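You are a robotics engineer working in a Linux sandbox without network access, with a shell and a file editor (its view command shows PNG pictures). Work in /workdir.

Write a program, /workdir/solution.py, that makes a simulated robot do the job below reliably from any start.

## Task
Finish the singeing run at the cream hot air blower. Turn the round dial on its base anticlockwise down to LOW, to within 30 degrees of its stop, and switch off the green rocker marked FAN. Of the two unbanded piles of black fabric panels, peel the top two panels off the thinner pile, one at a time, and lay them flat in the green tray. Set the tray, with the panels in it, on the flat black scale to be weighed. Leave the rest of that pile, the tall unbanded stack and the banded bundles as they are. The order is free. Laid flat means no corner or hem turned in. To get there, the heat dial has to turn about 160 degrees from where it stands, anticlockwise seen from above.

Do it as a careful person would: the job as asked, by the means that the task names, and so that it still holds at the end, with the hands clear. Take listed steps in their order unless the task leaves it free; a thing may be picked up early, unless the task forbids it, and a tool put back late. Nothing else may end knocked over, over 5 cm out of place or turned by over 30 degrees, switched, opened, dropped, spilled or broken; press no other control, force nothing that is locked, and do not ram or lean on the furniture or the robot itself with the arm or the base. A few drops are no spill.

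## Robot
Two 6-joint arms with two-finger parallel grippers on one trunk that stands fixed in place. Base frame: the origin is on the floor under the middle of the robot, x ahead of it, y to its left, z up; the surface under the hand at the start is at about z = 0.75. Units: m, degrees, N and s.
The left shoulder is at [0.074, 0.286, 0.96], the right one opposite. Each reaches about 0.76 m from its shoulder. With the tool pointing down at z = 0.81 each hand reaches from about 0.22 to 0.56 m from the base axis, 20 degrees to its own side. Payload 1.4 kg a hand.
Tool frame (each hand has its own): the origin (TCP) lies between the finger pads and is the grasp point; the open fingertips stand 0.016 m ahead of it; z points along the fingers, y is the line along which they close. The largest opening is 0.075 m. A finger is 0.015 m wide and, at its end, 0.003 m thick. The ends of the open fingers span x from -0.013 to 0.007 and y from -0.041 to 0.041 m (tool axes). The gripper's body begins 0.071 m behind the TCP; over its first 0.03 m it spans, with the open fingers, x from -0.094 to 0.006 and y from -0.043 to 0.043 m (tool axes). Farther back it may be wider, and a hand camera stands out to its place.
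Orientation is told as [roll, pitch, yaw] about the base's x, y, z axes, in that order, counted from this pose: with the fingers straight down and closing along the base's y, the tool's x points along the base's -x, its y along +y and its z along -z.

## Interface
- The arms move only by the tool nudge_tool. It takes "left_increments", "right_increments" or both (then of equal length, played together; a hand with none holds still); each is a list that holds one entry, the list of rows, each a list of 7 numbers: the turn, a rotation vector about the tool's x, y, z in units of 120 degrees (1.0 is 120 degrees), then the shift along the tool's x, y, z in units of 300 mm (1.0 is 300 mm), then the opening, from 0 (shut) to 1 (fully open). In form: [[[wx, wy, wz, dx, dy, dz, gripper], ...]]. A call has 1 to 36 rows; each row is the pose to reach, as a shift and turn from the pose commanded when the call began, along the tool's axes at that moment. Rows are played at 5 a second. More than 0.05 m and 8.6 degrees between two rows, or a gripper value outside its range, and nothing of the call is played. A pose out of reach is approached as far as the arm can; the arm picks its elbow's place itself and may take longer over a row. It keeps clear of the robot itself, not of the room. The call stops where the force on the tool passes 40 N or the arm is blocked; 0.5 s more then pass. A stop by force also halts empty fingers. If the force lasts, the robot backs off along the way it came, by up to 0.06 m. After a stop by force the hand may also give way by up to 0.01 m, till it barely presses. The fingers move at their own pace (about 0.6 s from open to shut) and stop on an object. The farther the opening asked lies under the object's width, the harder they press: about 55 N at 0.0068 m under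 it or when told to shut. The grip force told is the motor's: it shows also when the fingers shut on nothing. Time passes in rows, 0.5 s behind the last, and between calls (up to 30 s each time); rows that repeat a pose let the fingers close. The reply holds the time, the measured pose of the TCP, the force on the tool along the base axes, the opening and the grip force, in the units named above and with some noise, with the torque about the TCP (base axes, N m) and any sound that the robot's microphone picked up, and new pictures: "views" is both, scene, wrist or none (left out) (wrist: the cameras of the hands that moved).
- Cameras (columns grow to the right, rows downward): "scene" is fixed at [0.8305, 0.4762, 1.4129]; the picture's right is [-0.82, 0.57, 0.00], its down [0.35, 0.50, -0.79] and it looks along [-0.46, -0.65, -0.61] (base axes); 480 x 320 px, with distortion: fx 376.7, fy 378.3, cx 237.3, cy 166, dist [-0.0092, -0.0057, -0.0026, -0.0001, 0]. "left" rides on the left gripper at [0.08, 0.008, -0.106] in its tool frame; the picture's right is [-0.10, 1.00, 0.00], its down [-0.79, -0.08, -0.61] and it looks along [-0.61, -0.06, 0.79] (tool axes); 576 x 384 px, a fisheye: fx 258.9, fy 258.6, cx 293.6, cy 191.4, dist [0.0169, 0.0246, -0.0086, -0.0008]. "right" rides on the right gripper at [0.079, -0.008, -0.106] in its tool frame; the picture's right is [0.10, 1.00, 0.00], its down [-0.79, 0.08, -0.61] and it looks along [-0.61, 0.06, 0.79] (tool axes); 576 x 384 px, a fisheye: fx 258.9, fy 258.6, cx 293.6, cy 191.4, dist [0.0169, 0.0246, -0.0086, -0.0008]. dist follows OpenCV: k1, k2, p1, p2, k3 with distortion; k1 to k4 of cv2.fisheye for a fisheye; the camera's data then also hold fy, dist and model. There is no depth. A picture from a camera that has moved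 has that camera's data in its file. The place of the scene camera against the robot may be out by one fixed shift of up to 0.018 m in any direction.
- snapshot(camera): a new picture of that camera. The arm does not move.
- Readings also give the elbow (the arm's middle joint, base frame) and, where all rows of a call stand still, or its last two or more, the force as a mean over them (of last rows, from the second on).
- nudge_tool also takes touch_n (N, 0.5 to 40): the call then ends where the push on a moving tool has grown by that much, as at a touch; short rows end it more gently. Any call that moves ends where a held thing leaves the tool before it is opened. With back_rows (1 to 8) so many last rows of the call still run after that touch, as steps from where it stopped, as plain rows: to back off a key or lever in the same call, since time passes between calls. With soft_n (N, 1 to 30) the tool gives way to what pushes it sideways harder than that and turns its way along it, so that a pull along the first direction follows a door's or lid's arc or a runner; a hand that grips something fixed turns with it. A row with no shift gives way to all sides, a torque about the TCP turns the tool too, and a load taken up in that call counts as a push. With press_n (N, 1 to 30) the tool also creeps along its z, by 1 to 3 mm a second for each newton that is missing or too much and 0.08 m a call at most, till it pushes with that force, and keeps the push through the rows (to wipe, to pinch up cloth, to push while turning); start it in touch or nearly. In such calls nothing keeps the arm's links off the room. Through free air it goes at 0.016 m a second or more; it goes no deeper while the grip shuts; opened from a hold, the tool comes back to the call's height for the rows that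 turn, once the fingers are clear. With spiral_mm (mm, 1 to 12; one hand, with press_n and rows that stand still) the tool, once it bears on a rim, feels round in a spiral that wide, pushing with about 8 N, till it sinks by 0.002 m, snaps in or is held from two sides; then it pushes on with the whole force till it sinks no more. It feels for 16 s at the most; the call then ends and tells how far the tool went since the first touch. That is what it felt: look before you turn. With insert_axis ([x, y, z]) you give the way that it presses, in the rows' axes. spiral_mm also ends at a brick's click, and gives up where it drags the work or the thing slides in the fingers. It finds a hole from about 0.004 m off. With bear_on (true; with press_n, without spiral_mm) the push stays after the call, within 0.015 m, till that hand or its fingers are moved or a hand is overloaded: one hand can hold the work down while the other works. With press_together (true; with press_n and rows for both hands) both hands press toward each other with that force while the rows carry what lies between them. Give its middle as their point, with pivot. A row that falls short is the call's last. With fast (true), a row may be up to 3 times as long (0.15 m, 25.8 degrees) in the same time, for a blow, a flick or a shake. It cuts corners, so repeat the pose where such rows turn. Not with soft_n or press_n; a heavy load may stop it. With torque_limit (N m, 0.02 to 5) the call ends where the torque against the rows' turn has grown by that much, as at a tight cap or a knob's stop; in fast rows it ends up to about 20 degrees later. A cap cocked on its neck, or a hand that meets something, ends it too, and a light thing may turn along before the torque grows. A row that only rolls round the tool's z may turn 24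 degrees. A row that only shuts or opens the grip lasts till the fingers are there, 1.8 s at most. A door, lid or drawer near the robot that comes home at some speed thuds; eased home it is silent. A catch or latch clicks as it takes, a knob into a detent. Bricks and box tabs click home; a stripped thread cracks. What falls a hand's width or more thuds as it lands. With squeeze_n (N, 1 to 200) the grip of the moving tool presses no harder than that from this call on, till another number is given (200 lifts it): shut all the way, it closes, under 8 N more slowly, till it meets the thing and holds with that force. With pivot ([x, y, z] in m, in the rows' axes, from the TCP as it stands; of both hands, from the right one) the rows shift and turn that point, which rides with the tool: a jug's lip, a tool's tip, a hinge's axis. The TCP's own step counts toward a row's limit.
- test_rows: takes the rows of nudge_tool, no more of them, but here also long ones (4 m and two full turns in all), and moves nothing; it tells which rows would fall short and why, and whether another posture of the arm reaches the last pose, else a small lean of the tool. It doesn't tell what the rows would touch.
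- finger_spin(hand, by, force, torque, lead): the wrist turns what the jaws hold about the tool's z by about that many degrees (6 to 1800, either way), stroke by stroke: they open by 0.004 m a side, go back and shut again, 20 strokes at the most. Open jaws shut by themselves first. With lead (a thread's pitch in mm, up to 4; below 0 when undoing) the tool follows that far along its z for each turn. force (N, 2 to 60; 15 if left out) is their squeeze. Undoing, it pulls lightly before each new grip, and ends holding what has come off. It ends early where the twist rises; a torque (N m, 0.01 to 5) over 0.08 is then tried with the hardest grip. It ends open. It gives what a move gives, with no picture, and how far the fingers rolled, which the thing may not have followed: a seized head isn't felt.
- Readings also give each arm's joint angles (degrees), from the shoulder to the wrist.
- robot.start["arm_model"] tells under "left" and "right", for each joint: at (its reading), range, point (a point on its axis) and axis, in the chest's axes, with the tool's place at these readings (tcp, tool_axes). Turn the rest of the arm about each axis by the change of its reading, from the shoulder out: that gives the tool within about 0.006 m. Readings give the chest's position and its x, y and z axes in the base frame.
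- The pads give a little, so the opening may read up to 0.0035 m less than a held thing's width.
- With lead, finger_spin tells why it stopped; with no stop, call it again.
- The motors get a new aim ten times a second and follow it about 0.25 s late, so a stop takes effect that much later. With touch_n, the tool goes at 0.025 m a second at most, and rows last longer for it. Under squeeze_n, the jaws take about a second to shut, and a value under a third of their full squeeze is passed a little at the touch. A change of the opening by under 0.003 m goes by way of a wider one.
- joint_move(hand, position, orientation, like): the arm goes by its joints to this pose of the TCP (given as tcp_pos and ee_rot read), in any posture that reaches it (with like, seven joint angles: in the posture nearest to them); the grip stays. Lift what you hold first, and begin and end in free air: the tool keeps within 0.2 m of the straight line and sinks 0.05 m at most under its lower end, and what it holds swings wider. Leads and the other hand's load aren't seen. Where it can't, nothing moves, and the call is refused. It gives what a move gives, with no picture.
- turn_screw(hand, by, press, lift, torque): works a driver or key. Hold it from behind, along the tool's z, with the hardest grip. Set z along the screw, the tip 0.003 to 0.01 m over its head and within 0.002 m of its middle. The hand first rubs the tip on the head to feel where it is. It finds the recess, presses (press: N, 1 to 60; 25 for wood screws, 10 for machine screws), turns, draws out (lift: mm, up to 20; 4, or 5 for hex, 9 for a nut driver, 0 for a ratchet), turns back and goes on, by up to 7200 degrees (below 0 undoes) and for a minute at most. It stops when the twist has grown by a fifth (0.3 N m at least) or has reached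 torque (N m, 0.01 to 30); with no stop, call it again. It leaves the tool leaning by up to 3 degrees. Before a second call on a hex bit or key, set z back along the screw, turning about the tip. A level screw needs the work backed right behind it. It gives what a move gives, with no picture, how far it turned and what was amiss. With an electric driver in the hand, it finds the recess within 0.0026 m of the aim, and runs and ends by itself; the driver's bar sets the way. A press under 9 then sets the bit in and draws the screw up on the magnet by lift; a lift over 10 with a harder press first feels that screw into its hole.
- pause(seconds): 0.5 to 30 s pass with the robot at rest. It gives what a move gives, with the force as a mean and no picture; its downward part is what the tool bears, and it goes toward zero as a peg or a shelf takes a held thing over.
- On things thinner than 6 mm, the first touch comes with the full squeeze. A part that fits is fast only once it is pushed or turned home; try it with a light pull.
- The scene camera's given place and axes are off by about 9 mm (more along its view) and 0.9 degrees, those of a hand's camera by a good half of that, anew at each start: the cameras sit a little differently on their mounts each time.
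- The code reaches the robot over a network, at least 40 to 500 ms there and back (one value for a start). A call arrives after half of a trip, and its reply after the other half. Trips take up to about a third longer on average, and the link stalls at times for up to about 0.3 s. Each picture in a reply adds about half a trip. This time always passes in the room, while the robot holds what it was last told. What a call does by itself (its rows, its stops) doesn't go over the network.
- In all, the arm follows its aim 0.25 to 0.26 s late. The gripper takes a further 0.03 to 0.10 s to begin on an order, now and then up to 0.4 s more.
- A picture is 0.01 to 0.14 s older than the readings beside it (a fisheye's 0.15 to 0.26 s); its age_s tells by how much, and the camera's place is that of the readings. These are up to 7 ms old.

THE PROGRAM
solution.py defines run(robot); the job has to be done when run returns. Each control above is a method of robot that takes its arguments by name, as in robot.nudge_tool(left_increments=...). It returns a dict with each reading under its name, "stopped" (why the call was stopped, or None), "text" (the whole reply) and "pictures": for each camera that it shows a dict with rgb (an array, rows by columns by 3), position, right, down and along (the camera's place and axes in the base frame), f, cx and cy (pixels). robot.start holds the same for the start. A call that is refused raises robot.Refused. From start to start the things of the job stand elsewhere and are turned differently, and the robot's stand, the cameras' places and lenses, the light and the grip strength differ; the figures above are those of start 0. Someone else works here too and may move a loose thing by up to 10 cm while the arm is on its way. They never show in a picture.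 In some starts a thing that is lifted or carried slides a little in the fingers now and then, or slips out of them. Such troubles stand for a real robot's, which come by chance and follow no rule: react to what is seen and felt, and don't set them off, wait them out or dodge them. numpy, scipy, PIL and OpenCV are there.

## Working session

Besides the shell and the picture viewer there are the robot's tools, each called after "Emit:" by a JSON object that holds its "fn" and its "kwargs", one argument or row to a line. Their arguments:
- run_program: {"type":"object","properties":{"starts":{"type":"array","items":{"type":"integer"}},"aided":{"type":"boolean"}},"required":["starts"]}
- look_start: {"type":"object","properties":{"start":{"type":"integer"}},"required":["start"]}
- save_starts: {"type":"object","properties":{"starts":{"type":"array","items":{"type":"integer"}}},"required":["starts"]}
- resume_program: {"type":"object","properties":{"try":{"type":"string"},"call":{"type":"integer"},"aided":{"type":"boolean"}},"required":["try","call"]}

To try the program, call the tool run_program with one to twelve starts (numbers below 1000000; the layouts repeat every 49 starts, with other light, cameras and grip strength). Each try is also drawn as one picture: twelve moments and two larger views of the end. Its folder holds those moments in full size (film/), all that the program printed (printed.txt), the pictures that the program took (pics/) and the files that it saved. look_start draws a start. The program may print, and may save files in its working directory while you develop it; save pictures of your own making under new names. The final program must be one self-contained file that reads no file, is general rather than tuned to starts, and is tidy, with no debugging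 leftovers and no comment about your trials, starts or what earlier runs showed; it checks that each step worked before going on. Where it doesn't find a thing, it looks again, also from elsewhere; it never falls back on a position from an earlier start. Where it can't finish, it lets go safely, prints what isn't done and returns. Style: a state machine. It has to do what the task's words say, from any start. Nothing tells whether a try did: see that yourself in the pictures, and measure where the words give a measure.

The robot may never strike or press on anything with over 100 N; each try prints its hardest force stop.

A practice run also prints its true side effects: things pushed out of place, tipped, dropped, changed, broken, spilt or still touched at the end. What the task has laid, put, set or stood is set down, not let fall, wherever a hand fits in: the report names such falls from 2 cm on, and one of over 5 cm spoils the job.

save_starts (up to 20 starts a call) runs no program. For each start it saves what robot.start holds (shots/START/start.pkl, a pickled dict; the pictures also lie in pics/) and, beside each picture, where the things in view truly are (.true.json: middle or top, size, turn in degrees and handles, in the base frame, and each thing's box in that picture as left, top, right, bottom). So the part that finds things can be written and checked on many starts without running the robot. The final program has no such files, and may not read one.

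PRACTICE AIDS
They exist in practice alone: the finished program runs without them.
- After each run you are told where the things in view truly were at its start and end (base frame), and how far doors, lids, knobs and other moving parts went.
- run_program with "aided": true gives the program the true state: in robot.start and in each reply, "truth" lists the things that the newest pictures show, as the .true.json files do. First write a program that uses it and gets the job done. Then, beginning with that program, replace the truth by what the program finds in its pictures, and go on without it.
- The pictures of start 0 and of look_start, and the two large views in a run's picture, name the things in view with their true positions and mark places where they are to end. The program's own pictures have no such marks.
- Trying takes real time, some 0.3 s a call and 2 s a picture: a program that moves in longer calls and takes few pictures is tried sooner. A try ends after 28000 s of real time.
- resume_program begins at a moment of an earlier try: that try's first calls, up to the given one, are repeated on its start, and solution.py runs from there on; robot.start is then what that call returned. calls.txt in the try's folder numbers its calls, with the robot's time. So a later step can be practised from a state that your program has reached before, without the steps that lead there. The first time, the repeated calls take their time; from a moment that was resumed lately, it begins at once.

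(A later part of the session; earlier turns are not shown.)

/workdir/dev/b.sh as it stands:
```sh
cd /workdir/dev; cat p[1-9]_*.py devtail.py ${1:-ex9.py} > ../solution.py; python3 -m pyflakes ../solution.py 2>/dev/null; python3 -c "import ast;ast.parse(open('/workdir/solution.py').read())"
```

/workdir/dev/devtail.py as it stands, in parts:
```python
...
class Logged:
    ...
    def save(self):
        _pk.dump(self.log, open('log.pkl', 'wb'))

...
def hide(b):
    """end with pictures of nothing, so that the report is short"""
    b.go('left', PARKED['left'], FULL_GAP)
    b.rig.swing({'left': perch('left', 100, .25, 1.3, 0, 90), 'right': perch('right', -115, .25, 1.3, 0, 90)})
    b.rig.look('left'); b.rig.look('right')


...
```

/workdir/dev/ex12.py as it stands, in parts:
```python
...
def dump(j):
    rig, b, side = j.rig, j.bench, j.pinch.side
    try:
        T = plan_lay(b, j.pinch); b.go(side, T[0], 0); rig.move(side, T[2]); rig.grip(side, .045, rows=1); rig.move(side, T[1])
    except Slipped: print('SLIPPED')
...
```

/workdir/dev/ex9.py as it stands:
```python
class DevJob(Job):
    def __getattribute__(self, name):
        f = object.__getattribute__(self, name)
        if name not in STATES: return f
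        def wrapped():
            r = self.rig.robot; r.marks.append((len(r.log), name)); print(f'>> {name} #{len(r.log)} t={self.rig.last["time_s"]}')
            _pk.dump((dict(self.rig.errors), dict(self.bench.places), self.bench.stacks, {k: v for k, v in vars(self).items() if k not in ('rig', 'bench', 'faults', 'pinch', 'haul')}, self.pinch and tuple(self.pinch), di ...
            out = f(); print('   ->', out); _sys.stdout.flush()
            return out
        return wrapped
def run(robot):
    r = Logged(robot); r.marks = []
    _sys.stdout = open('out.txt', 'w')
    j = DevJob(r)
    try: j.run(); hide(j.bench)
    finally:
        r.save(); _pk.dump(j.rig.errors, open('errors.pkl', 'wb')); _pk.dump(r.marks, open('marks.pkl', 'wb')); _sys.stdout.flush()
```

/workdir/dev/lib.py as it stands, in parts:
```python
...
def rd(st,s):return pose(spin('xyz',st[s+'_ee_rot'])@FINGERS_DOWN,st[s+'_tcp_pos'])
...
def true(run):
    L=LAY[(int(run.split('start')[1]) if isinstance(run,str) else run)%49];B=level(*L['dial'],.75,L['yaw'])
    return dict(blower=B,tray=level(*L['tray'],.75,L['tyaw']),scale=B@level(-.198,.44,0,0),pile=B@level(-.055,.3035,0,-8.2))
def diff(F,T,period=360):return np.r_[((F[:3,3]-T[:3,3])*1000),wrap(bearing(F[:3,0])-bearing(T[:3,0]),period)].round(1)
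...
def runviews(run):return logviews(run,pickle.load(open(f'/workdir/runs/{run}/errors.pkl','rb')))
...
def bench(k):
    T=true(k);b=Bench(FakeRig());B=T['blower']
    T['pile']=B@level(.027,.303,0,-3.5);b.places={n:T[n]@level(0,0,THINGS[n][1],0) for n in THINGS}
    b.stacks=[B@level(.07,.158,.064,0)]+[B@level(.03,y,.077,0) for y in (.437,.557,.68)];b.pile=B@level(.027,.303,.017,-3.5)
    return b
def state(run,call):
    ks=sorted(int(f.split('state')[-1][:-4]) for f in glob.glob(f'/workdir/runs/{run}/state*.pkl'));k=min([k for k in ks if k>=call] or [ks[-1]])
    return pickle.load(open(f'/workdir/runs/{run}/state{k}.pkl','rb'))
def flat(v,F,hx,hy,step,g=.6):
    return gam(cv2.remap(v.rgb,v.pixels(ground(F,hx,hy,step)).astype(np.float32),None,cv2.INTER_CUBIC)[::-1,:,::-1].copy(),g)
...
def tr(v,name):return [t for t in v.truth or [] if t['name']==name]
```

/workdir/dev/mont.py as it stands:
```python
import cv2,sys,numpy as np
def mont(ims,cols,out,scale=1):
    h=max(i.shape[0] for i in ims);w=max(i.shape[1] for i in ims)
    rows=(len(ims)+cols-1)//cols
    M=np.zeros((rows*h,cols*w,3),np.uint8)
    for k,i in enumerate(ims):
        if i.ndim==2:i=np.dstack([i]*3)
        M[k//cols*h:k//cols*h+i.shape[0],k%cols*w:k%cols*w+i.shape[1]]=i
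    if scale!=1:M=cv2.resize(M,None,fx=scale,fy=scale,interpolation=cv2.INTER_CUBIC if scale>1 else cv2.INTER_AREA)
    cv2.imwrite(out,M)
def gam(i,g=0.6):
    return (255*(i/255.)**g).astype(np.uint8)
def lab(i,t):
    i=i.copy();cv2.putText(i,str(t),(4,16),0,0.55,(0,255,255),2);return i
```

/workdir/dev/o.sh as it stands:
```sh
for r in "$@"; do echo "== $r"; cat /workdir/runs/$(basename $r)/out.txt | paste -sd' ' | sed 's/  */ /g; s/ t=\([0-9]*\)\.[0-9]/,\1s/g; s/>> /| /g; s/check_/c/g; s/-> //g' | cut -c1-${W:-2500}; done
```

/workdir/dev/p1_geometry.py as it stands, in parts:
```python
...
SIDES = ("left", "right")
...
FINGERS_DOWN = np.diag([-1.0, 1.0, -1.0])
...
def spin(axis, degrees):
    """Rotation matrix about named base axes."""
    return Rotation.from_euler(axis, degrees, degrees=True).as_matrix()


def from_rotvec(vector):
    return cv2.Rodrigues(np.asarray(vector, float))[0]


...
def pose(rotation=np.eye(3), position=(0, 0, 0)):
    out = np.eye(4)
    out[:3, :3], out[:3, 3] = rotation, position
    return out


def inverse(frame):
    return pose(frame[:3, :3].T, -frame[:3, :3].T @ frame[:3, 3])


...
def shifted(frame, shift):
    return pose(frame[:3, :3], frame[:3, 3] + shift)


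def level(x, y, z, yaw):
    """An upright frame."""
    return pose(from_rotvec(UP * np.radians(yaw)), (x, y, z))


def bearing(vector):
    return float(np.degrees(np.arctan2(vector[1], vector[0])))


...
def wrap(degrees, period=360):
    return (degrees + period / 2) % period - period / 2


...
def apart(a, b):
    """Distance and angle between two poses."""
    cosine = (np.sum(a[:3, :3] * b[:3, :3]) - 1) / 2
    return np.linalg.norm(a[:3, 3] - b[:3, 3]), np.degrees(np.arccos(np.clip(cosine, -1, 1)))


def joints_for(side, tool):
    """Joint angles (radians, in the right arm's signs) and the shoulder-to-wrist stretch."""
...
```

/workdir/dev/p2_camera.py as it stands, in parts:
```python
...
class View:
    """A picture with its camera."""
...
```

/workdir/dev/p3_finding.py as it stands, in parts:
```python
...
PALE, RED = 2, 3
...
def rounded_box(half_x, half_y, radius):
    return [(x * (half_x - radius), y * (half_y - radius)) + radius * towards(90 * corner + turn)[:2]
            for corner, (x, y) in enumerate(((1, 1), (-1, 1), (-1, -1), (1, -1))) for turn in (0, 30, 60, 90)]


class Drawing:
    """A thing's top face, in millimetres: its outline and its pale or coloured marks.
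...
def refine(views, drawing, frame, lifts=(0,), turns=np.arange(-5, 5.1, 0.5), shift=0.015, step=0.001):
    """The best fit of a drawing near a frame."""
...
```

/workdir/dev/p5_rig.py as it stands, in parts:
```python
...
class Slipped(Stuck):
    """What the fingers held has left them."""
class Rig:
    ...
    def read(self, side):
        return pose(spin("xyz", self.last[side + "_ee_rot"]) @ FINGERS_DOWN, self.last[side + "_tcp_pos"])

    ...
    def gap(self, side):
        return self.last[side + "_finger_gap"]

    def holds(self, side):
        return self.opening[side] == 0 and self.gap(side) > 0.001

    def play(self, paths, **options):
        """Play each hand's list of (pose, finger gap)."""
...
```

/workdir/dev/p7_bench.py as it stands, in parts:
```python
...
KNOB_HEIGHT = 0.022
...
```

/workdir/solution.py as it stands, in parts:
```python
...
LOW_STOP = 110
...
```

```bash
cd /workdir/dev; cat ex9.py > ex14.py; cat >> ex14.py <<'E'
import os
PLANS = {
 140: [('drop', 'peel', 1, 0.3), ('drop', 'peel', 2, 1.0)],
 141: [('drop', 'lay', 1, 1.0), ('drop', 'lay', 3, 0.5)],
 142: [('shift', 'lay', 1, 'tray', (0.05, 0.05, 0)), ('shift', 'take_tray', 1, 'tray', (-0.03, 0.04, 0)), ('shift', 'take_tray', 2, 'scale', (0.0, 0.06, 0))],
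 143: [('drop', 'lay', 1, 0.55), ('drop', 'carry_tray', 1, 4)],
}
def run(robot):
    r = Logged(robot); r.marks = []
    _sys.stdout = open('out.txt', 'w', buffering=1)
    j = DevJob(r); rig = j.rig; play = rig.play
    k = int(open('/workdir/dev/which.txt').read()) if 'start' not in os.getcwd() else int(os.getcwd().split('start')[-1].split('/')[0])
    print('cwd', os.getcwd(), k)
    plan = list(PLANS[k]); count = collections.Counter()
    def play2(paths, **o):
        st = r.marks[-1][1] if r.marks else ''
        for f in list(plan):
            if f[0] != 'drop' or f[1] != st or j.visits[st] < f[2]: continue
            (s, p), *_ = paths.items()
            if not rig.holds(s): continue
            if st == 'carry_tray':
                count[st] += len(p) > 1
                if count[st] < f[3]: continue
                n = len(p)
            elif apart(p[0][0], p[-1][0])[0] < 0.08: continue
            else: n = max(1, int(len(p) * f[3]))
            plan.remove(f); play({s: p[:n]}); T = p[n - 1][0]
            play({s: [(T, .03)] * 4}); play({s: [(T, 0)] * 3}); print('DROP at', T[:3, 3], rig.gap(s))
            raise Slipped('injected')
        play(paths, **o)
    rig.play = play2
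    for f in plan:
        if f[0] == 'shift':
            def w(f=f, g=object.__getattribute__(j, f[1])):
                if j.visits[f[1]] == f[2]: j.bench.places[f[3]] = shifted(j.bench.places[f[3]], f[4]); print('SHIFT', f[3])
                return g()
            setattr(j, f[1], w)
    try: j.run(); hide(j.bench)
    finally:
        r.save(); _pk.dump(j.rig.errors, open('errors.pkl', 'wb')); _pk.dump(r.marks, open('marks.pkl', 'wb')); _sys.stdout.flush()
E
echo 140 > which.txt; bash b.sh ex14.py
```

```text
(no output)
```

Emit:
{"fn": "run_program", "kwargs": {
  "starts": [140,141],
  "aided": true
}}

```text
start 140: the program ran to its end; ended at 509 s after 300 calls; force stops 1, the hardest at 40 N; side effects: none; picture: runs/030_start140/film.png
truly, at the start (base frame, m): heat dial middle [0.618, -0.24, 0.797], turned to 60.0 degrees (shut -110.0, open 110.0); black quarter panel middle [0.649, 0.052, 0.767], its own corners [[0.569, 0.105, 0.767], [0.558, 0.022, 0.767], [0.729, 0.001, 0.767], [0.709, 0.066, 0.767]], 100% lying open; done tray top [0.423, -0.032, 0.754], turned -4.0 degrees; black quarter panel middle [0.652, 0.051, 0.765], its own corners [[0.568, 0.096, 0.765], [0.564, 0.012, 0.765], [0.737, 0.008, 0.765], [0.711, 0.071, 0.765]], 100% lying open; green tray middle [0.423, -0.032, 0.785], turned -4.0 degrees; kitchen scale pan top [0.438, 0.2, 0.768], turned -90.0 degrees; fan switch middle [0.712, -0.216, 0.788], turned to 12.0 degrees (shut -12.0, open 12.0); kitchen scale tare button middle [0.334, 0.145, 0.769], slid to -0.0 (shut 0.0, open 0.002); kitchen scale middle [0.42, 0.2, 0.759], turned -90.0 degrees
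truly, at the end (base frame, m): heat dial middle [0.618, -0.24, 0.797], turned to -101.5 degrees (shut -110.0, open 110.0); black quarter panel middle [0.451, 0.197, 0.774], its own corners [[0.478, 0.287, 0.775], [0.397, 0.275, 0.775], [0.423, 0.107, 0.773], [0.481, 0.143, 0.773]], 100% lying open; done tray top [0.447, 0.203, 0.772], turned -90.0 degrees; black quarter panel middle [0.615, 0.094, 0.766], its own corners [[0.543, 0.155, 0.755], [0.529, 0.084, 0.797], [0.687, 0.034, 0.765], [0.676, 0.1, 0.765]], 100% lying open; green tray middle [0.447, 0.203, 0.803], turned -90.0 degrees; kitchen scale pan top [0.438, 0.2, 0.768], turned -90.0 degrees; fan switch middle [0.711, -0.216, 0.788], turned to -12.0 degrees (shut -12.0, open 12.0)
truly, parts that move: heat dial turns from -110 (shut) to 110 (open) degrees: 60 at the start, -101.5 to 60 on the way, -101.5 at the end; fan switch turns from -12 (shut) to 12 (open) degrees: 12 at the start, -12 to 12 on the way, -12 at the end; kitchen scale tare button slides from 0 (shut) to 2 (open) mm: -0 at the start, -0 to -0 on the way, -0 at the end; blower head turns from -12 (shut) to 20 (open) degrees: 0.1 at the start, 0.1 to 0.1 on the way, 0.1 at the end; heater switch turns from -12 (shut) to 12 (open) degrees: -12 at the start, -12 to -12 on the way, -12 at the end

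start 141: the program ran to its end; ended at 500 s after 309 calls; force stops 0; side effects: none; picture: runs/030_start141/film.png
truly, at the start (base frame, m): heat dial middle [0.568, -0.14, 0.797], turned to 60.0 degrees (shut -110.0, open 110.0); black quarter panel middle [0.599, 0.152, 0.767], its own corners [[0.519, 0.205, 0.767], [0.507, 0.122, 0.767], [0.678, 0.101, 0.767], [0.659, 0.166, 0.767]], 100% lying open; done tray top [0.367, 0.048, 0.754], turned -88.0 degrees; black quarter panel middle [0.602, 0.151, 0.765], its own corners [[0.518, 0.196, 0.765], [0.514, 0.112, 0.765], [0.687, 0.108, 0.765], [0.661, 0.171, 0.765]], 100% lying open; green tray middle [0.367, 0.048, 0.785], turned -88.0 degrees; kitchen scale pan top [0.388, 0.3, 0.768], turned -90.0 degrees; fan switch middle [0.662, -0.116, 0.788], turned to 12.0 degrees (shut -12.0, open 12.0); kitchen scale tare button middle [0.284, 0.245, 0.769], slid to -0.0 (shut 0.0, open 0.002); kitchen scale middle [0.37, 0.3, 0.759], turned -90.0 degrees; bag of panels middle [0.406, -0.679, 0.785]; rubber band middle [0.512, -0.607, 0.751]; black quarter panel middle [0.6, 0.15, 0.762], its own corners [[0.517, 0.198, 0.762], [0.51, 0.114, 0.762], [0.683, 0.104, 0.762], [0.659, 0.168, 0.762]], 100% lying open; black quarter panel middle [0.6, 0.15, 0.758], its own corners [[0.518, 0.199, 0.758], [0.51, 0.115, 0.758], [0.683, 0.103, 0.758], [0.66, 0.168, 0.758]], 100% lying open; black quarter panel middle [0.602, 0.15, 0.76], its own corners [[0.521, 0.201, 0.76], [0.511, 0.118, 0.76], [0.683, 0.101, 0.76], [0.662, 0.165, 0.76]], 100% lying open; banded black bundle middle [0.6, 0.297, 0.788], turned -90.0 degrees; black quarter panel middle [0.602, 0.151, 0.756], its own corners [[0.521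, 0.201, 0.756], [0.511, 0.118, 0.756], [0.684, 0.102, 0.756], [0.662, 0.167, 0.756]], 100% lying open
truly, at the end (base frame, m): heat dial middle [0.568, -0.14, 0.797], turned to -110.0 degrees (shut -110.0, open 110.0); black quarter panel middle [0.409, 0.29, 0.774], its own corners [[0.473, 0.357, 0.776], [0.395, 0.385, 0.774], [0.346, 0.22, 0.773], [0.413, 0.229, 0.773]], 100% lying open; done tray top [0.393, 0.298, 0.772], turned -91.0 degrees; black quarter panel middle [0.602, 0.151, 0.765], its own corners [[0.518, 0.195, 0.765], [0.515, 0.111, 0.765], [0.687, 0.108, 0.765], [0.661, 0.171, 0.765]], 100% lying open; green tray middle [0.393, 0.298, 0.803], turned -91.0 degrees; kitchen scale pan top [0.388, 0.3, 0.768], turned -90.0 degrees; fan switch middle [0.661, -0.116, 0.788], turned to -12.0 degrees (shut -12.0, open 12.0)
truly, parts that move: heat dial turns from -110 (shut) to 110 (open) degrees: 60 at the start, -110 to 60 on the way, -110 at the end; fan switch turns from -12 (shut) to 12 (open) degrees: 12 at the start, -12 to 12 on the way, -12 at the end; kitchen scale tare button slides from 0 (shut) to 2 (open) mm: -0 at the start, -0 to -0 on the way, -0 at the end; blower head turns from -12 (shut) to 20 (open) degrees: 0.1 at the start, 0.1 to 0.1 on the way, 0.1 at the end; heater switch turns from -12 (shut) to 12 (open) degrees: -12 at the start, -12 to -12 on the way, -12 at the end
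```

```bash
cd /workdir/dev; W=2200 bash o.sh 030_start140 030_start141 | sed 's/,[0-9]*s / /g'
```

```text
== 030_start140
cwd /workdir/runs/030_start140 140 | survey #1 found | cpanels #46 in tray 0 0.0 too few | peel #50 [w59 F7 g3.1] DROP at [0.6032 0.0755 0.8326] 0.0 held | lay #65 lost | fetch_stray #66 [stray 0.71 [0.635 0.075 0.77 ] 12] [stray 0.55 [0.646 0.203 0.828] 6] [stray 0.36 [ 0.473 -0.018 0.801] -7] [stray 0.37 [0.475 0.089 0.755] -143] [w54 F7 g3.1] held | lay #91 [t 0.53 0.53] [t 0.44 0.47] laid | cpanels #104 in tray 1 0.0 too few | peel #107 [w53 F7 g0.1] [w53 F8 g2.6] DROP at [0.5422 0.083 0.97 ] 0.0 held | lay #127 lost | fetch_stray #128 [stray 0.70 [ 0.425 -0.02 0.759] 8] [stray 0.64 [0.647 0.204 0.826] 5] [stray 0.56 [0.553 0.097 0.765] 7] [stray 0.50 [0.648 0.054 0.763] 0] [w57 F6 g0.0] # 146 {'stopped': 'stopped in row 1 (left hand): the force on the tool passed its limit at 40 N (the readings are from after the stop); the commanded pose is now the measured one'} Trouble with a pinch: stopped in row 1 (left hand): the force on the tool passed its limit at 40 N (the readings are from after the stop); the commanded pose is now the measured one missed | fetch_stray #151 [stray 0.70 [ 0.423 -0.023 0.757] 8] [stray 0.62 [0.647 0.2 0.826] 5] [stray 0.52 [0.563 0.076 0.766] -7] [stray 0.35 [0.387 0.161 0.768] 173] Trouble in fetch_stray: no hand can take the panel to the tray | fetch_stray #160 [stray 0.67 [ 0.424 -0.022 0.757] 8] [stray 0.64 [0.646 0.202 0.826] 5] [stray 0.49 [0.563 0.076 0.766] -5] [stray 0.36 [0.392 0.162 0.772] 173] Trouble in fetch_stray: no hand can take the panel to the tray | fetch_stray #169 [stray 0.69 [ 0.425 -0.02 0.759] 8] [stray 0.61 [0.644 0.202 0.828] 5] [stray 0.49 [0.563 0.076 0.764] -5] [stray 0.37 [0.391 0.16 0.77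 ] 175] Trouble in fetch_stray: no hand can take the panel to the tray | fetch_stray #178 [stray 0.69 [ 0.425 -0.019 0.759] 8] [stray 0.63 [0.646 0.202 0.826] 5] [stray 0.51 [0.563 0.076 0.766] -5] [stray 0.37 [0.392 0.162 0.77 ] 173] Trouble in fetch_stray: no hand can take the panel to the tray Not done: laying two panels flat in the tray. | ctray #188 off | take_tray #195 [t 0.51 0.51] [s 0.28 0.39] [t 0.42 0.44] [s 0.25 0.28] held | carry_
== 030_start141
cwd /workdir/runs/030_start141 141 | survey #1 found | cpanels #46 in tray 0 0.0 too few | peel #50 [w57 F7 g12.3] [eased 13.1] [eased 12.5] held | lay #67 DROP at [0.3751 0.0383 0.9668] 0.0001 Trouble in lay: injected | lay #70 lost | fetch_stray #71 [stray 0.68 [0.383 0.072 0.759] -147] [stray 0.46 [ 0.363 -0.008 0.756] -175] [stray 0.52 [0.577 0.16 0.782] 0] [stray 0.36 [0.319 0.147 0.75 ] 167] [w60 F5 g0.2] [w60 F7 g3.1] held | lay #94 DROP at [0.3702 0.0676 0.9701] 0.0 Trouble in lay: injected | lay #97 lost | fetch_stray #98 [stray 0.80 [0.391 0.041 0.754] -100] [stray 0.42 [ 0.432 -0.031 0.754] -127] [stray 0.58 [0.59 0.16 0.77] 0] [stray 0.36 [0.316 0.088 0.773] -90] Trouble in fetch_stray: no hand can take the panel to the tray | fetch_stray #108 [stray 0.81 [0.391 0.041 0.754] -100] [stray 0.58 [0.59 0.16 0.77] 0] [stray 0.40 [ 0.437 -0.027 0.754] -125] [stray 0.38 [0.245 0.206 0.831] -85] Trouble in fetch_stray: no hand can take the panel to the tray | fetch_stray #119 [stray 0.82 [0.391 0.041 0.754] -100] [stray 0.57 [0.59 0.16 0.77] 0] [stray 0.40 [ 0.435 -0.031 0.752] -127] [stray 0.40 [0.32 0.077 0.754] -79] Trouble in fetch_stray: no hand can take the panel to the tray Not done: laying two panels flat in the tray. | ctray #131 off | take_tray #137 [t 0.53 0.59] [s 0.00 0.44] [t 0.35 0.41] [s 0.19 0.19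] held | carry_tray #145 [0] [0] [0] [0] [0] [0] [0] there | set_tray_down #172 down | ctray #175 [display 0.97] on | cdial #184 [dial 0.33 158] high | turn_dial #187 Trouble in turn_dial: the fingers did not find the dial | cdial #202 [dial 0.32 154] high | turn_dial #205 turned | cdial #257 [dial 0.24 28] high | turn_dial #260 turned | cdial #277 [dial 0.29 4] low | cfan #280 [fan 0.82 0.55] on | press_fan #283 [0 0 9] 0 [0 0 8] 2 [0 0 6] 2 [1 0 2] 2 [ 1 -1 -2] 2 [ 4 -3 -2] 1 [ 6 -5 -2] 0 [ 5 -2 -2] 0 # 297 {'heard': 'click'} [ 0 -1 -5] 0 pressed | cfan #300 [fan 0.49 0.84] off
```

```bash
cd /workdir/dev; cat sv.py calls.py; python3 calls.py 030_start140 l 136 150 t; python3 sv.py 030_start140 128 132 151 160
```

```text
from lib import *
ims=[]
for a in sys.argv[3:]:
    run,ks=a.split(':');V=runviews(run)
    for k in ks.split(','):
        v=min([v for v in V if v.call>=int(k)],key=lambda v:v.call);ims.append(lab(pic(v,1,.7),f'{run[-7:]} {v.call}'))
mont(ims,int(sys.argv[1]),'/workdir/view/a.png',float(sys.argv[2]))
from lib import *
run,s,a,b=sys.argv[1],{'l':'left','r':'right'}[sys.argv[2]],int(sys.argv[3]),int(sys.argv[4]);what=sys.argv[5] if len(sys.argv)>5 else ''
L=pickle.load(open(f'/workdir/runs/{run}/log.pkl','rb'));E=pickle.load(open(f'/workdir/runs/{run}/errors.pkl','rb'))
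for k in range(a,min(b,len(L))):
    n,kw,r=L[k]
    if s+'_tcp_pos' not in r or n=='pause':continue
    if n=='nudge_tool' and s+'_increments' not in kw:continue
    T=true_pose(s,rd(r,s),E[s]);rows=kw.get(s+'_increments',[[[0]*7]])[0];tr=r.get('truth') or [];x=''
    if what=='p':x=' '.join(f"{np.array(t['centre'])*1000}".replace('.','')+f"^{t['top_z']*1000:.0f}" for t in sorted([t for t in tr if t['name']=='black quarter panel'],key=lambda t:-t['top_z'])[:2])
    if what=='t':x=' '.join(f"{t['centre']} y{t['yaw']} t{t['tilt']} {t['foot_top_z']}" for t in tr if t['name'] in('green tray',))+' '.join(f"{t['top']}" for t in tr if t['name']=='kitchen scale pan')
    if what=='d':x=' '.join(f"{t['now']}" for t in tr if t['name'] in('heat dial','fan switch'))
    print(k,f"{r['time_s']:.0f}s n{len(rows)}",(carry(T,FINGERTIPS)*1000).round(1),f"l{np.degrees(np.arcsin(-T[2,0])):.0f} s{np.degrees(np.arcsin(T[2,1])):.1f}",np.round(r[s+'_force']).astype(int),f"g{r[s+'_finger_gap']*1000:.1f}/{r[s+'_grasp_force']:.0f}",x,(r.get('stopped') or '')[:60],r.get('sound') or '')
137 234s n9 [526.4  98.  814.3] l10 s-2.0 [ 1 -1  1] g56.5/0 [0.423, -0.032, 0.785] y-4.0 t0 [0.75, 0.82][0.438, 0.2, 0.768]  
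138 235s n2 [525.4  98.1 790.8] l8 s-0.2 [-13   5  -1] g56.5/0 [0.423, -0.032, 0.785] y-4.0 t0 [0.75, 0.82][0.438, 0.2, 0.768]  
139 236s n1 [525.5  98.8 787.7] l8 s-0.1 [-8  3  0] g56.5/0 [0.423, -0.032, 0.785] y-4.0 t0 [0.75, 0.82][0.438, 0.2, 0.768]  
140 237s n1 [525.5  98.8 787.7] l8 s-0.1 [-6  3  0] g56.5/0 [0.423, -0.032, 0.785] y-4.0 t0 [0.75, 0.82][0.438, 0.2, 0.768]  
141 238s n6 [530.9  97.4 768.7] l9 s-1.5 [ 5 -3  6] g56.5/0 [0.423, -0.032, 0.785] y-4.0 t0 [0.75, 0.82][0.438, 0.2, 0.768]  
142 241s n2 [526.   99.5 751.8] l9 s-0.6 [-1  1  2] g0.0/0 [0.423, -0.032, 0.785] y-4.0 t0 [0.75, 0.82][0.438, 0.2, 0.768]  
143 243s n4 [523.7 100.6 780.6] l8 s0.6 [-5  2 -1] g0.0/0 [0.423, -0.032, 0.785] y-4.0 t0 [0.75, 0.82][0.438, 0.2, 0.768]  
144 244s n1 [523.5 100.2 781.5] l8 s0.6 [-2  2 -1] g57.8/0 [0.423, -0.032, 0.785] y-4.0 t0 [0.75, 0.82][0.438, 0.2, 0.768]  
145 246s n7 [531.2  97.6 768.2] l10 s-1.9 [ 6 -2 10] g57.7/0 [0.423, -0.032, 0.785] y-4.0 t0 [0.75, 0.82][0.438, 0.2, 0.768]  
146 248s n2 [528.6 100.2 757.1] l10 s-1.1 [ 6 -2  0] g29.0/0 [0.423, -0.032, 0.785] y-4.0 t0 [0.75, 0.82][0.438, 0.2, 0.768] stopped in row 1 (left hand): the force on the tool passed i 
147 249s n1 [528.6 100.1 757. ] l10 s-1.1 [-3  1  0] g29.0/0 [0.423, -0.032, 0.785] y-4.0 t0 [0.75, 0.82][0.438, 0.2, 0.768]  
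148 250s n2 [526.2 100.1 772.6] l8 s-0.3 [0 0 1] g0.0/30 [0.423, -0.032, 0.785] y-4.0 t0 [0.75, 0.82][0.438, 0.2, 0.768]  
149 251s n1 [527.5  99.2 771.8] l8 s-0.4 [ 2 -1  1] g56.8/0 [0.423, -0.032, 0.785] y-4.0 t0 [0.75, 0.82][0.438, 0.2, 0.768]  Traceback (most recent call last):
  File "/workdir/dev/sv.py", line 4, in <module>
    run,ks=a.split(':');V=runviews(run)
    ^^^^^^
ValueError: not enough values to unpack (expected 2, got 1)
```

View /workdir/view/a.png

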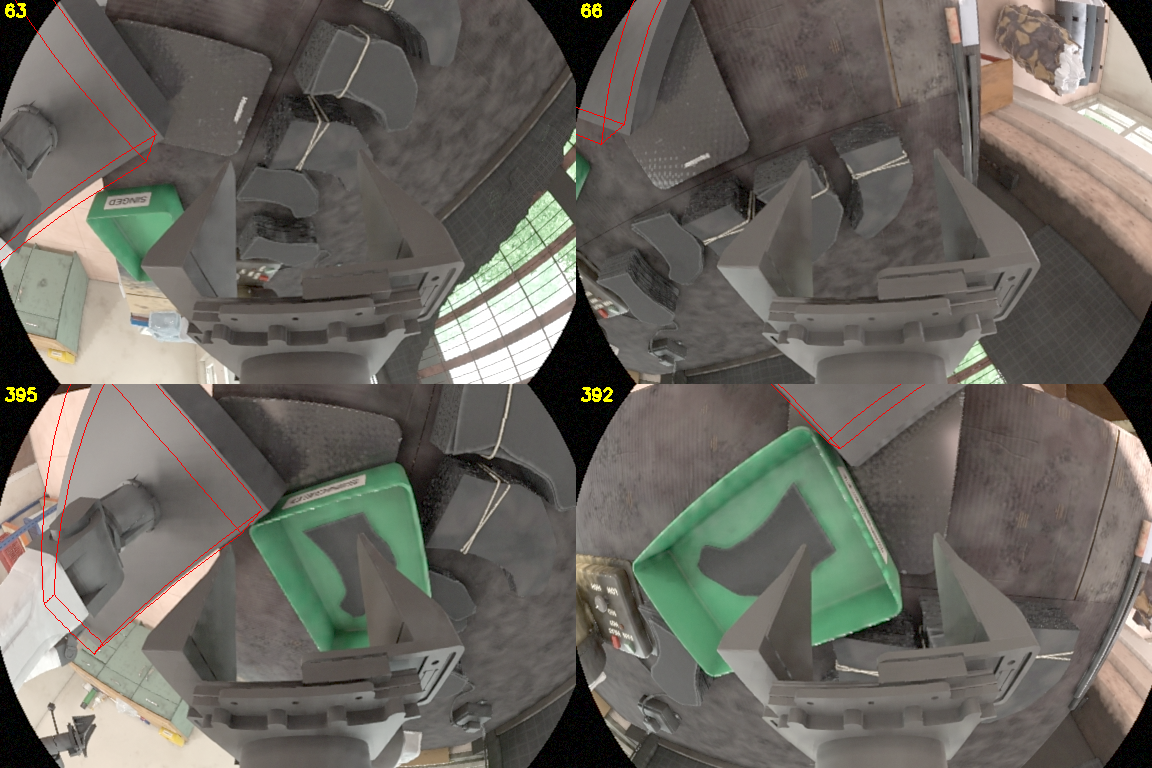

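```bash
cd /workdir/dev; python3 sv.py 3 0.8 030_start140:128,151,134 030_start141:98,185,258
```

```text
(no output)
```

View /workdir/view/a.png

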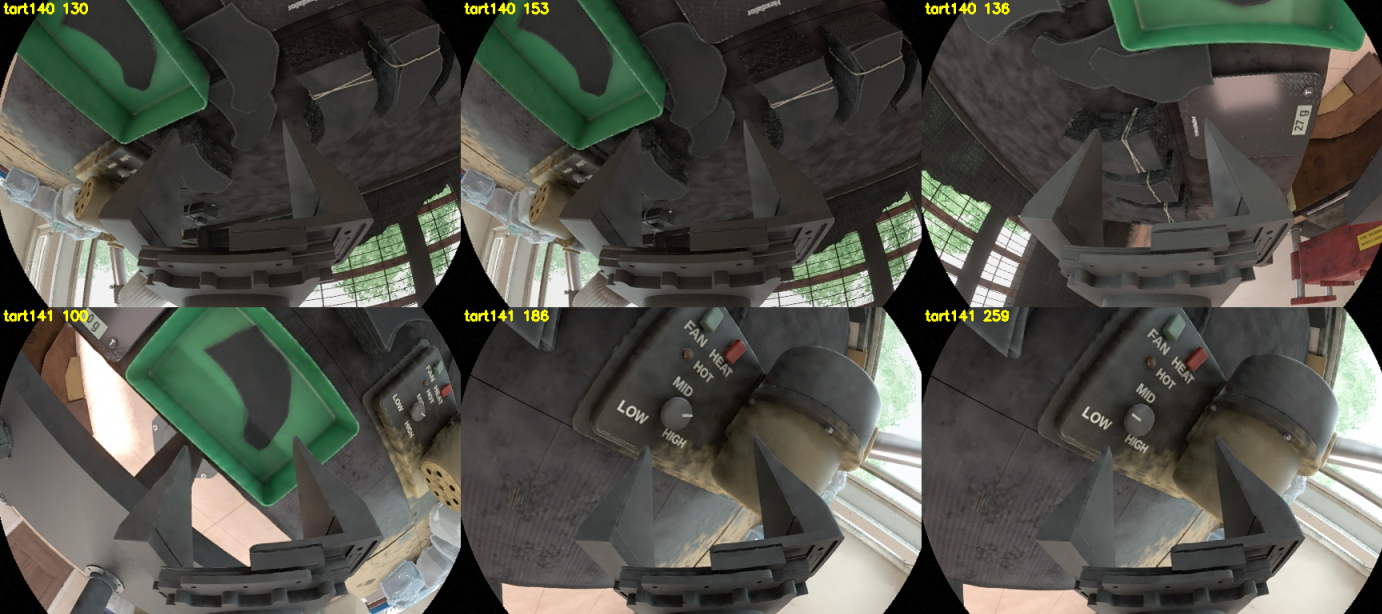

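```bash
cd /workdir/dev; python3 calls.py 030_start141 l 186 225 d | cut -c1-100;python3 calls.py 030_start141 r 186 225 d | cut -c1-100; python3 - <<'E'
from lib import *
run='030_start141';T=true(run)
for c in (45,186,204,259,282):
    s=state(run,c);print(c,diff(s[1]['blower'],T['blower']))
for d in SIDES:e=s[0][d];print(d,np.degrees(e[:6]),e[6:9]*1000,np.degrees(e[9:12]),e[12:]*1000)
E
```

```text
187 326s n12 [ 557.8 -125.1  808.2] l44 s0.1 [11 -8 -2] g49.8/0 60.0 12.0  
188 327s n1 [ 556.  -123.4  807.7] l44 s-0.1 [-7  4 -1] g49.8/0 60.0 12.0  
189 328s n1 [ 560.9 -127.5  824.8] l45 s0.2 [-9  7  0] g49.8/0 60.0 12.0  
190 329s n1 [ 557.6 -125.6  816.4] l44 s-0.0 [ 2 -2  0] g49.8/0 60.0 12.0  
191 330s n3 [ 574.3 -144.1  807.1] l46 s0.2 [-13  10   0] g49.8/0 60.0 12.0  
192 331s n1 [ 569.8 -142.6  787.7] l45 s-0.1 [ 8 -6  0] g49.8/1 60.0 12.0  
193 332s n1 [ 569.3 -142.6  787.9] l45 s-0.1 [ 8 -5 -1] g49.8/0 60.0 12.0  
194 333s n1 [ 569.  -142.4  788. ] l45 s-0.1 [ 1  0 -2] g49.8/0 60.0 12.0  
195 334s n1 [ 567.6 -141.5  788.1] l44 s-0.3 [-1  0 -2] g49.8/0 60.0 12.0  
196 334s n1 [ 569.8 -143.1  797.7] l45 s-0.1 [-3  2 -1] g49.8/0 60.0 12.0  
197 335s n1 [ 570.1 -143.2  799.2] l45 s-0.1 [-4  4 -1] g49.8/0 60.0 12.0  
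198 336s n1 [ 571.6 -144.3  802.2] l45 s0.0 [-3  2  0] g49.8/0 60.0 12.0  
199 340s n3 [ 574.9 -147.8  807.4] l46 s0.2 [-3  4  2] g0.2/42 56.1 12.0  
200 341s n1 [ 576.7 -145.5  807.4] l46 s0.6 [ 1 -1  0] g49.6/0 57.1 12.0  
201 342s n1 [ 556.1 -126.5  813.6] l44 s-0.3 [ 8 -6  0] g49.6/0 57.1 12.0  
202 345s n12 [ 559.  -136.2  849.4] l1 s35.7 [-2  3  0] g74.7/0 57.1 12.0  
205 353s n12 [ 555.3 -123.8  804.6] l44 s0.1 [ 7 -5 -1] g49.5/0 57.1 12.0  
206 354s n1 [ 558.8 -126.9  819.6] l45 s0.3 [-7  6  0] g49.5/0 57.1 12.0  
207 354s n1 [ 558.6 -126.3  818.4] l44 s0.2 [10 -8 -1] g49.5/0 57.1 12.0  
208 355s n1 [ 556.  -124.6  812.5] l44 s0.1 [ 5 -4  1] g49.5/0 57.1 12.0  
209 356s n1 [ 556.2 -125.   813.6] l44 s0.1 [-3  1 -1] g49.5/0 57.1 12.0  
210 357s n1 [ 558.2 -126.   817.7] l44 s0.2 [-3  1 -2] g49.5/0 57.1 12.0  
211 358s n1 [ 558.6 -125.9  817.8] l45 s0.2 [ 4 -3  0] g49.5/0 57.1 12.0  
212 359s n1 [ 557.1 -124.7  813.8] l44 s0.2 [ 5 -4 -1] g49.5/0 57.1 12.0  
213 360s n3 [ 571.6 -143.4  804.9] l46 s0.4 [-9  7  1] g49.5/0 57.1 12.0  
214 361s n1 [ 567.3 -141.5  787.9] l45 s0.1 [ 8 -5  0] g49.5/0 57.1 12.0  
215 362s n1 [ 570.5 -143.9  797.9] l46 s0.3 [-7  6  1] g49.5/0 57.1 12.0  
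216 362s n1 [ 570.5 -144.   797.5] l46 s0.3 [-6  7  1] g49.5/0 57.1 12.0  
217 363s n1 [ 568.5 -142.4  791.9] l45 s0.1 [ 4 -3  0] g49.5/0 57.1 12.0  
218 364s n1 [ 568.2 -142.4  791.6] l45 s0.1 [1 0 1] g49.5/0 57.1 12.0  
219 365s n1 [ 570.9 -144.4  797.8] l46 s0.3 [-6  6  1] g49.5/0 57.1 12.0  
220 366s n1 [ 569.5 -143.5  794. ] l46 s0.2 [ 4 -4  0] g49.5/0 57.1 12.0  
221 368s n3 [ 568.9 -143.9  794.3] l45 s0.2 [-5  5  1] g29.6/16 57.0 12.0  
222 370s n7 [ 570.3 -141.8  794.3] l45 s0.2 [-9  9  0] g29.6/17 27.9 12.0  
223 371s n1 [ 571.3 -142.4  796.2] l46 s-0.0 [-5  5  2] g49.6/0 27.9 12.0  
224 373s n6 [ 570.3 -146.7  801.2] l46 s0.4 [-13   8   1] g49.6/0 27.9 12.0  
45 [-4.5  0.  35.   0. ]
186 [-0.5  1.  37.   0. ]
204 [-1.5  1.  37.   0. ]
259 [-1.5  1.  37.   0. ]
282 [-1.5  1.  37.   0. ]
left [-0.063  0.24  -0.471  2.397 -2.84   1.586] [  6.659 -10.13    0.772] [ 0.227 -0.082  0.165] [-2.96  -1.709 -1.678]
right [ 0.098  0.093 -0.075 -1.975 -0.954  0.81 ] [-6.857 -6.486  2.687] [-0.417 -0.014  0.113] [-2.19  -0.051 11.528]
```

```bash
cd /workdir/dev; cat > dq.py <<'E'
from lib import *
def series(run,s):
    L=pickle.load(open(f'/workdir/runs/{run}/log.pkl','rb'));aim=rd(L[0][2],s);out=[]
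    for k,(n,kw,r) in enumerate(L):
        if s+'_tcp_pos' not in r:continue
        mv=n=='nudge_tool' and s+'_increments' in kw
        if mv:
            w=np.array(kw[s+'_increments'][0][-1]);aim=aim@pose(from_rotvec(np.radians(w[:3]*120)),w[3:6]*.3)
        if n=='joint_move' and kw['hand']==s:aim=pose(spin('xyz',kw['orientation'])@FINGERS_DOWN,kw['position'])
        out.append((k,r['time_s'],len(kw[s+'_increments'][0]) if mv else 0,aim,rd(r,s),r[s+'_force']))
    return out
if __name__=='__main__':
    run,s,a,b=sys.argv[1],{'l':'left','r':'right'}[sys.argv[2]],int(sys.argv[3]),int(sys.argv[4])
    for k,t,n,A,R,F in series(run,s):
        if a<=k<b:qa,qr=np.degrees(joints_for(s,A)[0]),np.degrees(joints_for(s,R)[0]);print(k,t,n,'z %.1f %.1f'%(A[2,3]*1000,R[2,3]*1000),'qa',qa[1:4].round(1),'dq',(qr-qa)[:4].round(1),round(joints_for(s,A)[1],3))
E
python3 dq.py 030_start141 l 187 226
```

```text
187 326.5 12 z 838.6 831.4 qa [61.4 54.8 17.2] dq [-0.1  0.9 -0.6  0.3] 0.483
188 327.3 1 z 845.8 830.9 qa [61.  53.8 18.6] dq [-0.1  1.   0.7 -0.6] 0.485
189 328.1 1 z 853.3 848.0 qa [61.6 50.9 20.9] dq [-0.1  0.3  0.6 -0.7] 0.489
190 329.0 1 z 848.6 839.6 qa [61.3 52.6 19.5] dq [-0.1  0.6  0.5 -0.3] 0.487
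191 330.2 3 z 827.9 830.7 qa [70.8 38.6 23.8] dq [ 0.2 -0.5  0.8 -1. ] 0.504
192 331.0 1 z 815.1 811.3 qa [69.9 43.4 19.9] dq [ 0.2  0.9 -1.1  0.3] 0.499
193 331.9 1 z 818.4 811.5 qa [69.8 42.8 20.6] dq [ 0.2  0.9 -0.4 -0.3] 0.5
194 332.7 1 z 821.5 811.6 qa [69.9 42.1 21.3] dq [ 0.2  0.8  0.5 -1.1] 0.501
195 333.5 1 z 824.7 811.7 qa [70.  41.1 22.2] dq [ 0.2  0.7  1.2 -1.1] 0.502
196 334.3 1 z 827.7 821.3 qa [70.5 39.4 23.4] dq [ 0.2 -0.1  1.5 -1.2] 0.503
197 335.2 1 z 826.0 822.8 qa [70.7 39.4 23.2] dq [ 0.1 -0.4  1.5 -1. ] 0.503
198 336.1 1 z 823.5 825.9 qa [70.9 39.6 22.8] dq [ 0.1 -0.3  0.2 -0.1] 0.503
199 339.5 3 z 823.5 831.1 qa [70.9 39.6 22.8] dq [ 0.1 -0.1 -0.6 -0.6] 0.503
200 340.7 1 z 823.5 831.0 qa [70.9 39.6 22.8] dq [ 0.3 -0.2 -0.5 -0.6] 0.503
201 341.6 1 z 844.3 836.9 qa [61.4 53.3 18.6] dq [-0.2  1.  -1.1  1.4] 0.486
202 344.9 12 z 866.4 870.5 qa [62.5 46.4 33.1] dq [ 0.1 -0.5  0.4 -0.5] 0.495
203 346.0 0 z 866.4 870.5 qa [62.5 46.4 33.1] dq [ 0.1 -0.5  0.4 -0.5] 0.495
205 352.9 12 z 838.6 827.8 qa [61.1 55.3 17. ] dq [-0.1  1.1 -0.2  0.3] 0.483
206 353.7 1 z 849.2 842.8 qa [61.2 52.7 19.5] dq [-0.1  0.7 -0.1 -0.2] 0.487
207 354.5 1 z 847.1 841.6 qa [61.  53.6 18.8] dq [-0.1  0.9 -0.8  0.4] 0.485
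208 355.4 1 z 845.6 835.7 qa [60.8 54.2 18.3] dq [-0.1  1.  -0.2  0.3] 0.484
209 356.2 1 z 846.9 836.8 qa [61.  53.6 18.8] dq [-0.1  0.8  0.3 -0.1] 0.485
210 357.0 1 z 847.8 840.9 qa [61.1 53.1 19.1] dq [-0.1  0.6  0.  -0.1] 0.486
211 357.8 1 z 846.6 841.0 qa [61.  53.6 18.8] dq [-0.1  0.7 -0.4  0.1] 0.485
212 358.6 1 z 845.3 837.0 qa [60.9 54.1 18.4] dq [-0.1  0.9 -0.3  0.3] 0.485
213 359.9 3 z 824.6 828.5 qa [70.1 40.9 22.3] dq [ 0.1 -0.9  1.4 -1.2] 0.502
214 360.7 1 z 814.0 811.5 qa [70.  43.6 19.7] dq [ 0.1 -0.5  1.5 -1. ] 0.499
215 361.5 1 z 817.2 821.5 qa [70.3 42.2 20.8] dq [ 0.1 -0.9  1.2 -1. ] 0.5
216 362.4 1 z 815.4 821.1 qa [70.1 42.9 20.2] dq [ 0.1 -0.7  0.4 -0.5] 0.5
217 363.2 1 z 813.8 815.5 qa [70.  43.6 19.6] dq [ 0.1 -0.4  0.5 -0.3] 0.499
218 364.0 1 z 815.0 815.2 qa [70.1 43.1 20.1] dq [ 0.1 -0.6  1.3 -0.9] 0.499
219 364.8 1 z 816.3 821.4 qa [70.3 42.4 20.5] dq [ 0.1 -0.7  0.8 -0.9] 0.5
220 365.7 1 z 814.6 817.6 qa [70.  43.4 19.9] dq [ 0.1 -0.4  0.4 -0.5] 0.499
221 368.3 3 z 814.6 817.9 qa [70.  43.4 19.9] dq [-0.  -0.2 -0.2  0.1] 0.499
222 370.3 7 z 812.8 816.2 qa [69.9 43.7 19.6] dq [ 0.  -0.7  0.9 -0.8] 0.499
223 371.4 1 z 812.8 818.1 qa [69.9 43.7 19.6] dq [ 0.1 -0.4 -0.1 -0.1] 0.499
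224 373.2 6 z 814.6 824.7 qa [70.  43.4 19.9] dq [-0.1 -0.9  0.3 -0.7] 0.499
225 374.1 1 z 807.8 811.1 qa [69.4 46.2 17.7] dq [-0.1 -0.1 -0.3  0. ] 0.496
```

```bash
cd /workdir/dev; cat > t36.py <<'E'
from lib import *
f='cache/dials.pkl'
D=pickle.load(open(f,'rb')) if os.path.exists(f) else {}
for run in sorted(os.path.basename(r) for r in glob.glob('/workdir/runs/*')):
    if run in D or not os.path.exists(f'/workdir/runs/{run}/marks.pkl') or not glob.glob(f'/workdir/runs/{run}/state*.pkl'):continue
    M=pickle.load(open(f'/workdir/runs/{run}/marks.pkl','rb'));D[run]=[]
    if not any(n=='check_dial' for c,n in M):continue
    V=runviews(run)
    for (c,n),(c2,_) in zip(M,M[1:]):
        vs=[v for v in V if c<=v.call<c2]
        if n=='check_dial' and vs and tr(vs[-1],'heat dial'):
            for v in vs:v.state=None
            D[run].append(([vars(v) for v in vs],state(run,c2-1)[1]['blower'],tr(vs[-1],'heat dial')[0]['now']))
pickle.dump(D,open(f,'wb'))
def mk(d):v=View.__new__(View);v.__dict__.update(d);return v
S=[(run,[mk(d) for d in vs],B,t) for run in D for vs,B,t in D[run]]
def ev(K,shift,lifts=(0,),H=KNOB_HEIGHT):
    o=[]
    for run,vs,B,t in S:
        top=B@level(0,0,H,0);k=refine(vs,K,top,lifts,turns=range(-180,180,2),shift=shift,step=.0005);F=inverse(top)@k.frame
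        o.append((wrap(LOW_STOP-bearing(F[:3,0])-(t+110)),k.score,*F[:2,3]*1000))
    o=np.array(o);print(len(o),'err mean %.1f sd %.1f max %.0f; score mean %.2f min %.2f'%(o[:,0].mean(),o[:,0].std(),abs(o[:,0]).max(),o[:,1].mean(),o[:,1].min()),o[:,2:].mean(0),o[:,2:].std(0));return o
if __name__=='__main__':
    M=((PALE, 1.0, 9, 0, 5, 1), (PALE, -0.4, 7, 6, 4, 2), (PALE, -0.4, 7, -6, 4, 2), (PALE, -0.2, -5, 0, 5, 8))
    for ew in (0,.5):
        for sh in (.001,.004):print(ew,sh,end=' ');ev(Drawing(rounded_box(14,14,13),M,ew),sh)
    mont([lab(flat(vs[-1],B@level(0,0,KNOB_HEIGHT,0),60,60,.0004),f'{t:.0f}') for run,vs,B,t in S[-30:]],10,'/workdir/view/a.png',1)
E
python3 t36.py
```

```text
0 0.001 46 err mean -7.1 sd 35.6 max 130; score mean 0.38 min 0.00 [ 0.5  -0.25] [0.699 0.705]
0 0.004 46 err mean -2.3 sd 61.2 max 130; score mean 0.44 min 0.00 [2.109 1.446] [2.345 2.979]
0.5 0.001 46 err mean -8.5 sd 39.3 max 130; score mean 0.67 min 0.00 [ 0.217 -0.304] [0.689 0.85 ]
0.5 0.004 46 err mean -2.6 sd 37.6 max 124; score mean 0.69 min 0.00 [0.804 0.348] [1.623 2.126]
```

View /workdir/view/a.png

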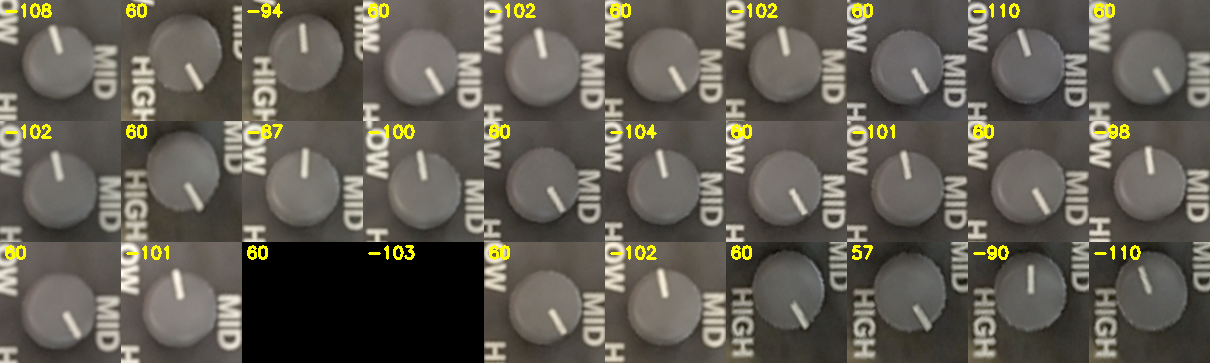

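```bash
cd /workdir/dev; cat > t37.py <<'E'
from t36 import *
import t36
t36.S[:]=[s for s in S if not s[0].startswith('029')]
M=((PALE, 1.0, 9, 0, 5, 1), (PALE, -0.4, 7, 6, 4, 2), (PALE, -0.4, 7, -6, 4, 2), (PALE, -0.2, -5, 0, 5, 8))
o=ev(Drawing(rounded_box(14,14,13),M,0),.001);print([(s[0],int(e[0])) for s,e in zip(t36.S,o) if abs(e[0])>8])
M2=((PALE, 1.0, 9, 0, 5, 0), (PALE, -0.4, 9, 4, 5, 1), (PALE, -0.4, 9, -4, 5, 1), (PALE, -0.4, -5, 0, 5, 8))
for ew in (0,.4,.8):
  for sh in (.003,.005):
    print(ew,sh,end=' ');o=ev(Drawing(rounded_box(14.5,14.5,14),M2,ew),sh);print([(s[0],int(e[0])) for s,e in zip(t36.S,o) if abs(e[0])>8])
E
python3 t37.py
```

```text
44 err mean -7.3 sd 36.4 max 130; score mean 0.38 min 0.00 [ 0.489 -0.261] [0.711 0.719]
[('015_start2', -68), ('015_start2', 25), ('015_start2', 95), ('015_start9', -58), ('015_start9', 104), ('016_start30', -60), ('016_start30', -60), ('016_start30', -60), ('016_start30', -60), ('016_start30', -130), ('028_start106', -12), ('030_start141', -12), ('030_start141', -13)]
0 0.003 44 err mean -2.7 sd 34.5 max 100; score mean 0.42 min 0.00 [1.307 0.284] [1.32  1.694]
[('015_start2', -62), ('015_start2', 33), ('015_start2', 99), ('015_start9', -60), ('015_start9', 98), ('016_start27', -10), ('016_start30', -54), ('016_start30', -82), ('016_start30', -52), ('016_start30', -70), ('016_start30', -74), ('028_start109', 12), ('028_start9', 26), ('030_start141', 18)]
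0 0.005 44 err mean -10.4 sd 46.4 max 118; score mean 0.46 min 0.02 [2.489 1.614] [2.397 3.075]
[('015_start2', -60), ('015_start2', 43), ('015_start2', 99), ('015_start9', -60), ('015_start9', 98), ('016_start27', -46), ('016_start30', -46), ('016_start30', -38), ('016_start30', -46), ('016_start30', -106), ('016_start30', -106), ('016_start32', -46), ('016_start32', 118), ('019_start15', -54), ('019_start9', -42), ('028_start101', -48), ('028_start103', -38), ('028_start109', -50), ('028_start110', -40), ('028_start112', -48), ('028_start9', -40), ('030_start141', -44), ('030_start141', 42), ('030_start141', 64)]
0.4 0.003 44 err mean -5.1 sd 33.8 max 100; score mean 0.65 min 0.00 [0.739 0.08 ] [1.316 1.761]
[('015_start2', -66), ('015_start2', 31), ('015_start2', 99), ('015_start9', -60), ('015_start9', 94), ('016_start30', -54), ('016_start30', -82), ('016_start30', -54), ('016_start30', -70), ('016_start30', -70), ('028_start109', -10), ('028_start112', -10)]
0.4 0.005 44 err mean -9.8 sd 28.1 max 106; score mean 0.66 min 0.02 [0.557 0.273] [2.114 2.272]
[('015_start2', -60), ('015_start2', 43), ('015_start9', -60), ('016_start30', -46), ('016_start30', -38), ('016_start30', -50), ('016_start30', -106), ('016_start30', -106), ('028_start109', -10), ('028_start112', -10)]
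0.8 0.003 44 err mean -5.9 sd 33.8 max 100; score mean 0.90 min 0.00 [ 0.705 -0.034] [1.427 1.788]
[('015_start2', -66), ('015_start2', 21), ('015_start2', 99), ('015_start9', -68), ('015_start9', 94), ('016_start30', -54), ('016_start30', -82), ('016_start30', -54), ('016_start30', -68), ('016_start30', -70), ('016_start32', -12), ('019_start30', 10), ('028_start105', -10), ('028_start109', -10), ('028_start110', -10), ('028_start112', -10), ('028_start9', -10)]
0.8 0.005 44 err mean -10.2 sd 25.5 max 106; score mean 0.92 min 0.02 [ 0.182 -0.057] [2.35  2.249]
[('015_start2', -66), ('015_start2', -16), ('016_start30', -88), ('016_start30', -38), ('016_start30', -50), ('016_start30', -62), ('016_start30', -106), ('016_start32', -12), ('019_start30', 10), ('028_start105', -10), ('028_start109', -10), ('028_start110', -10), ('028_start112', -10), ('028_start9', -10)]
```

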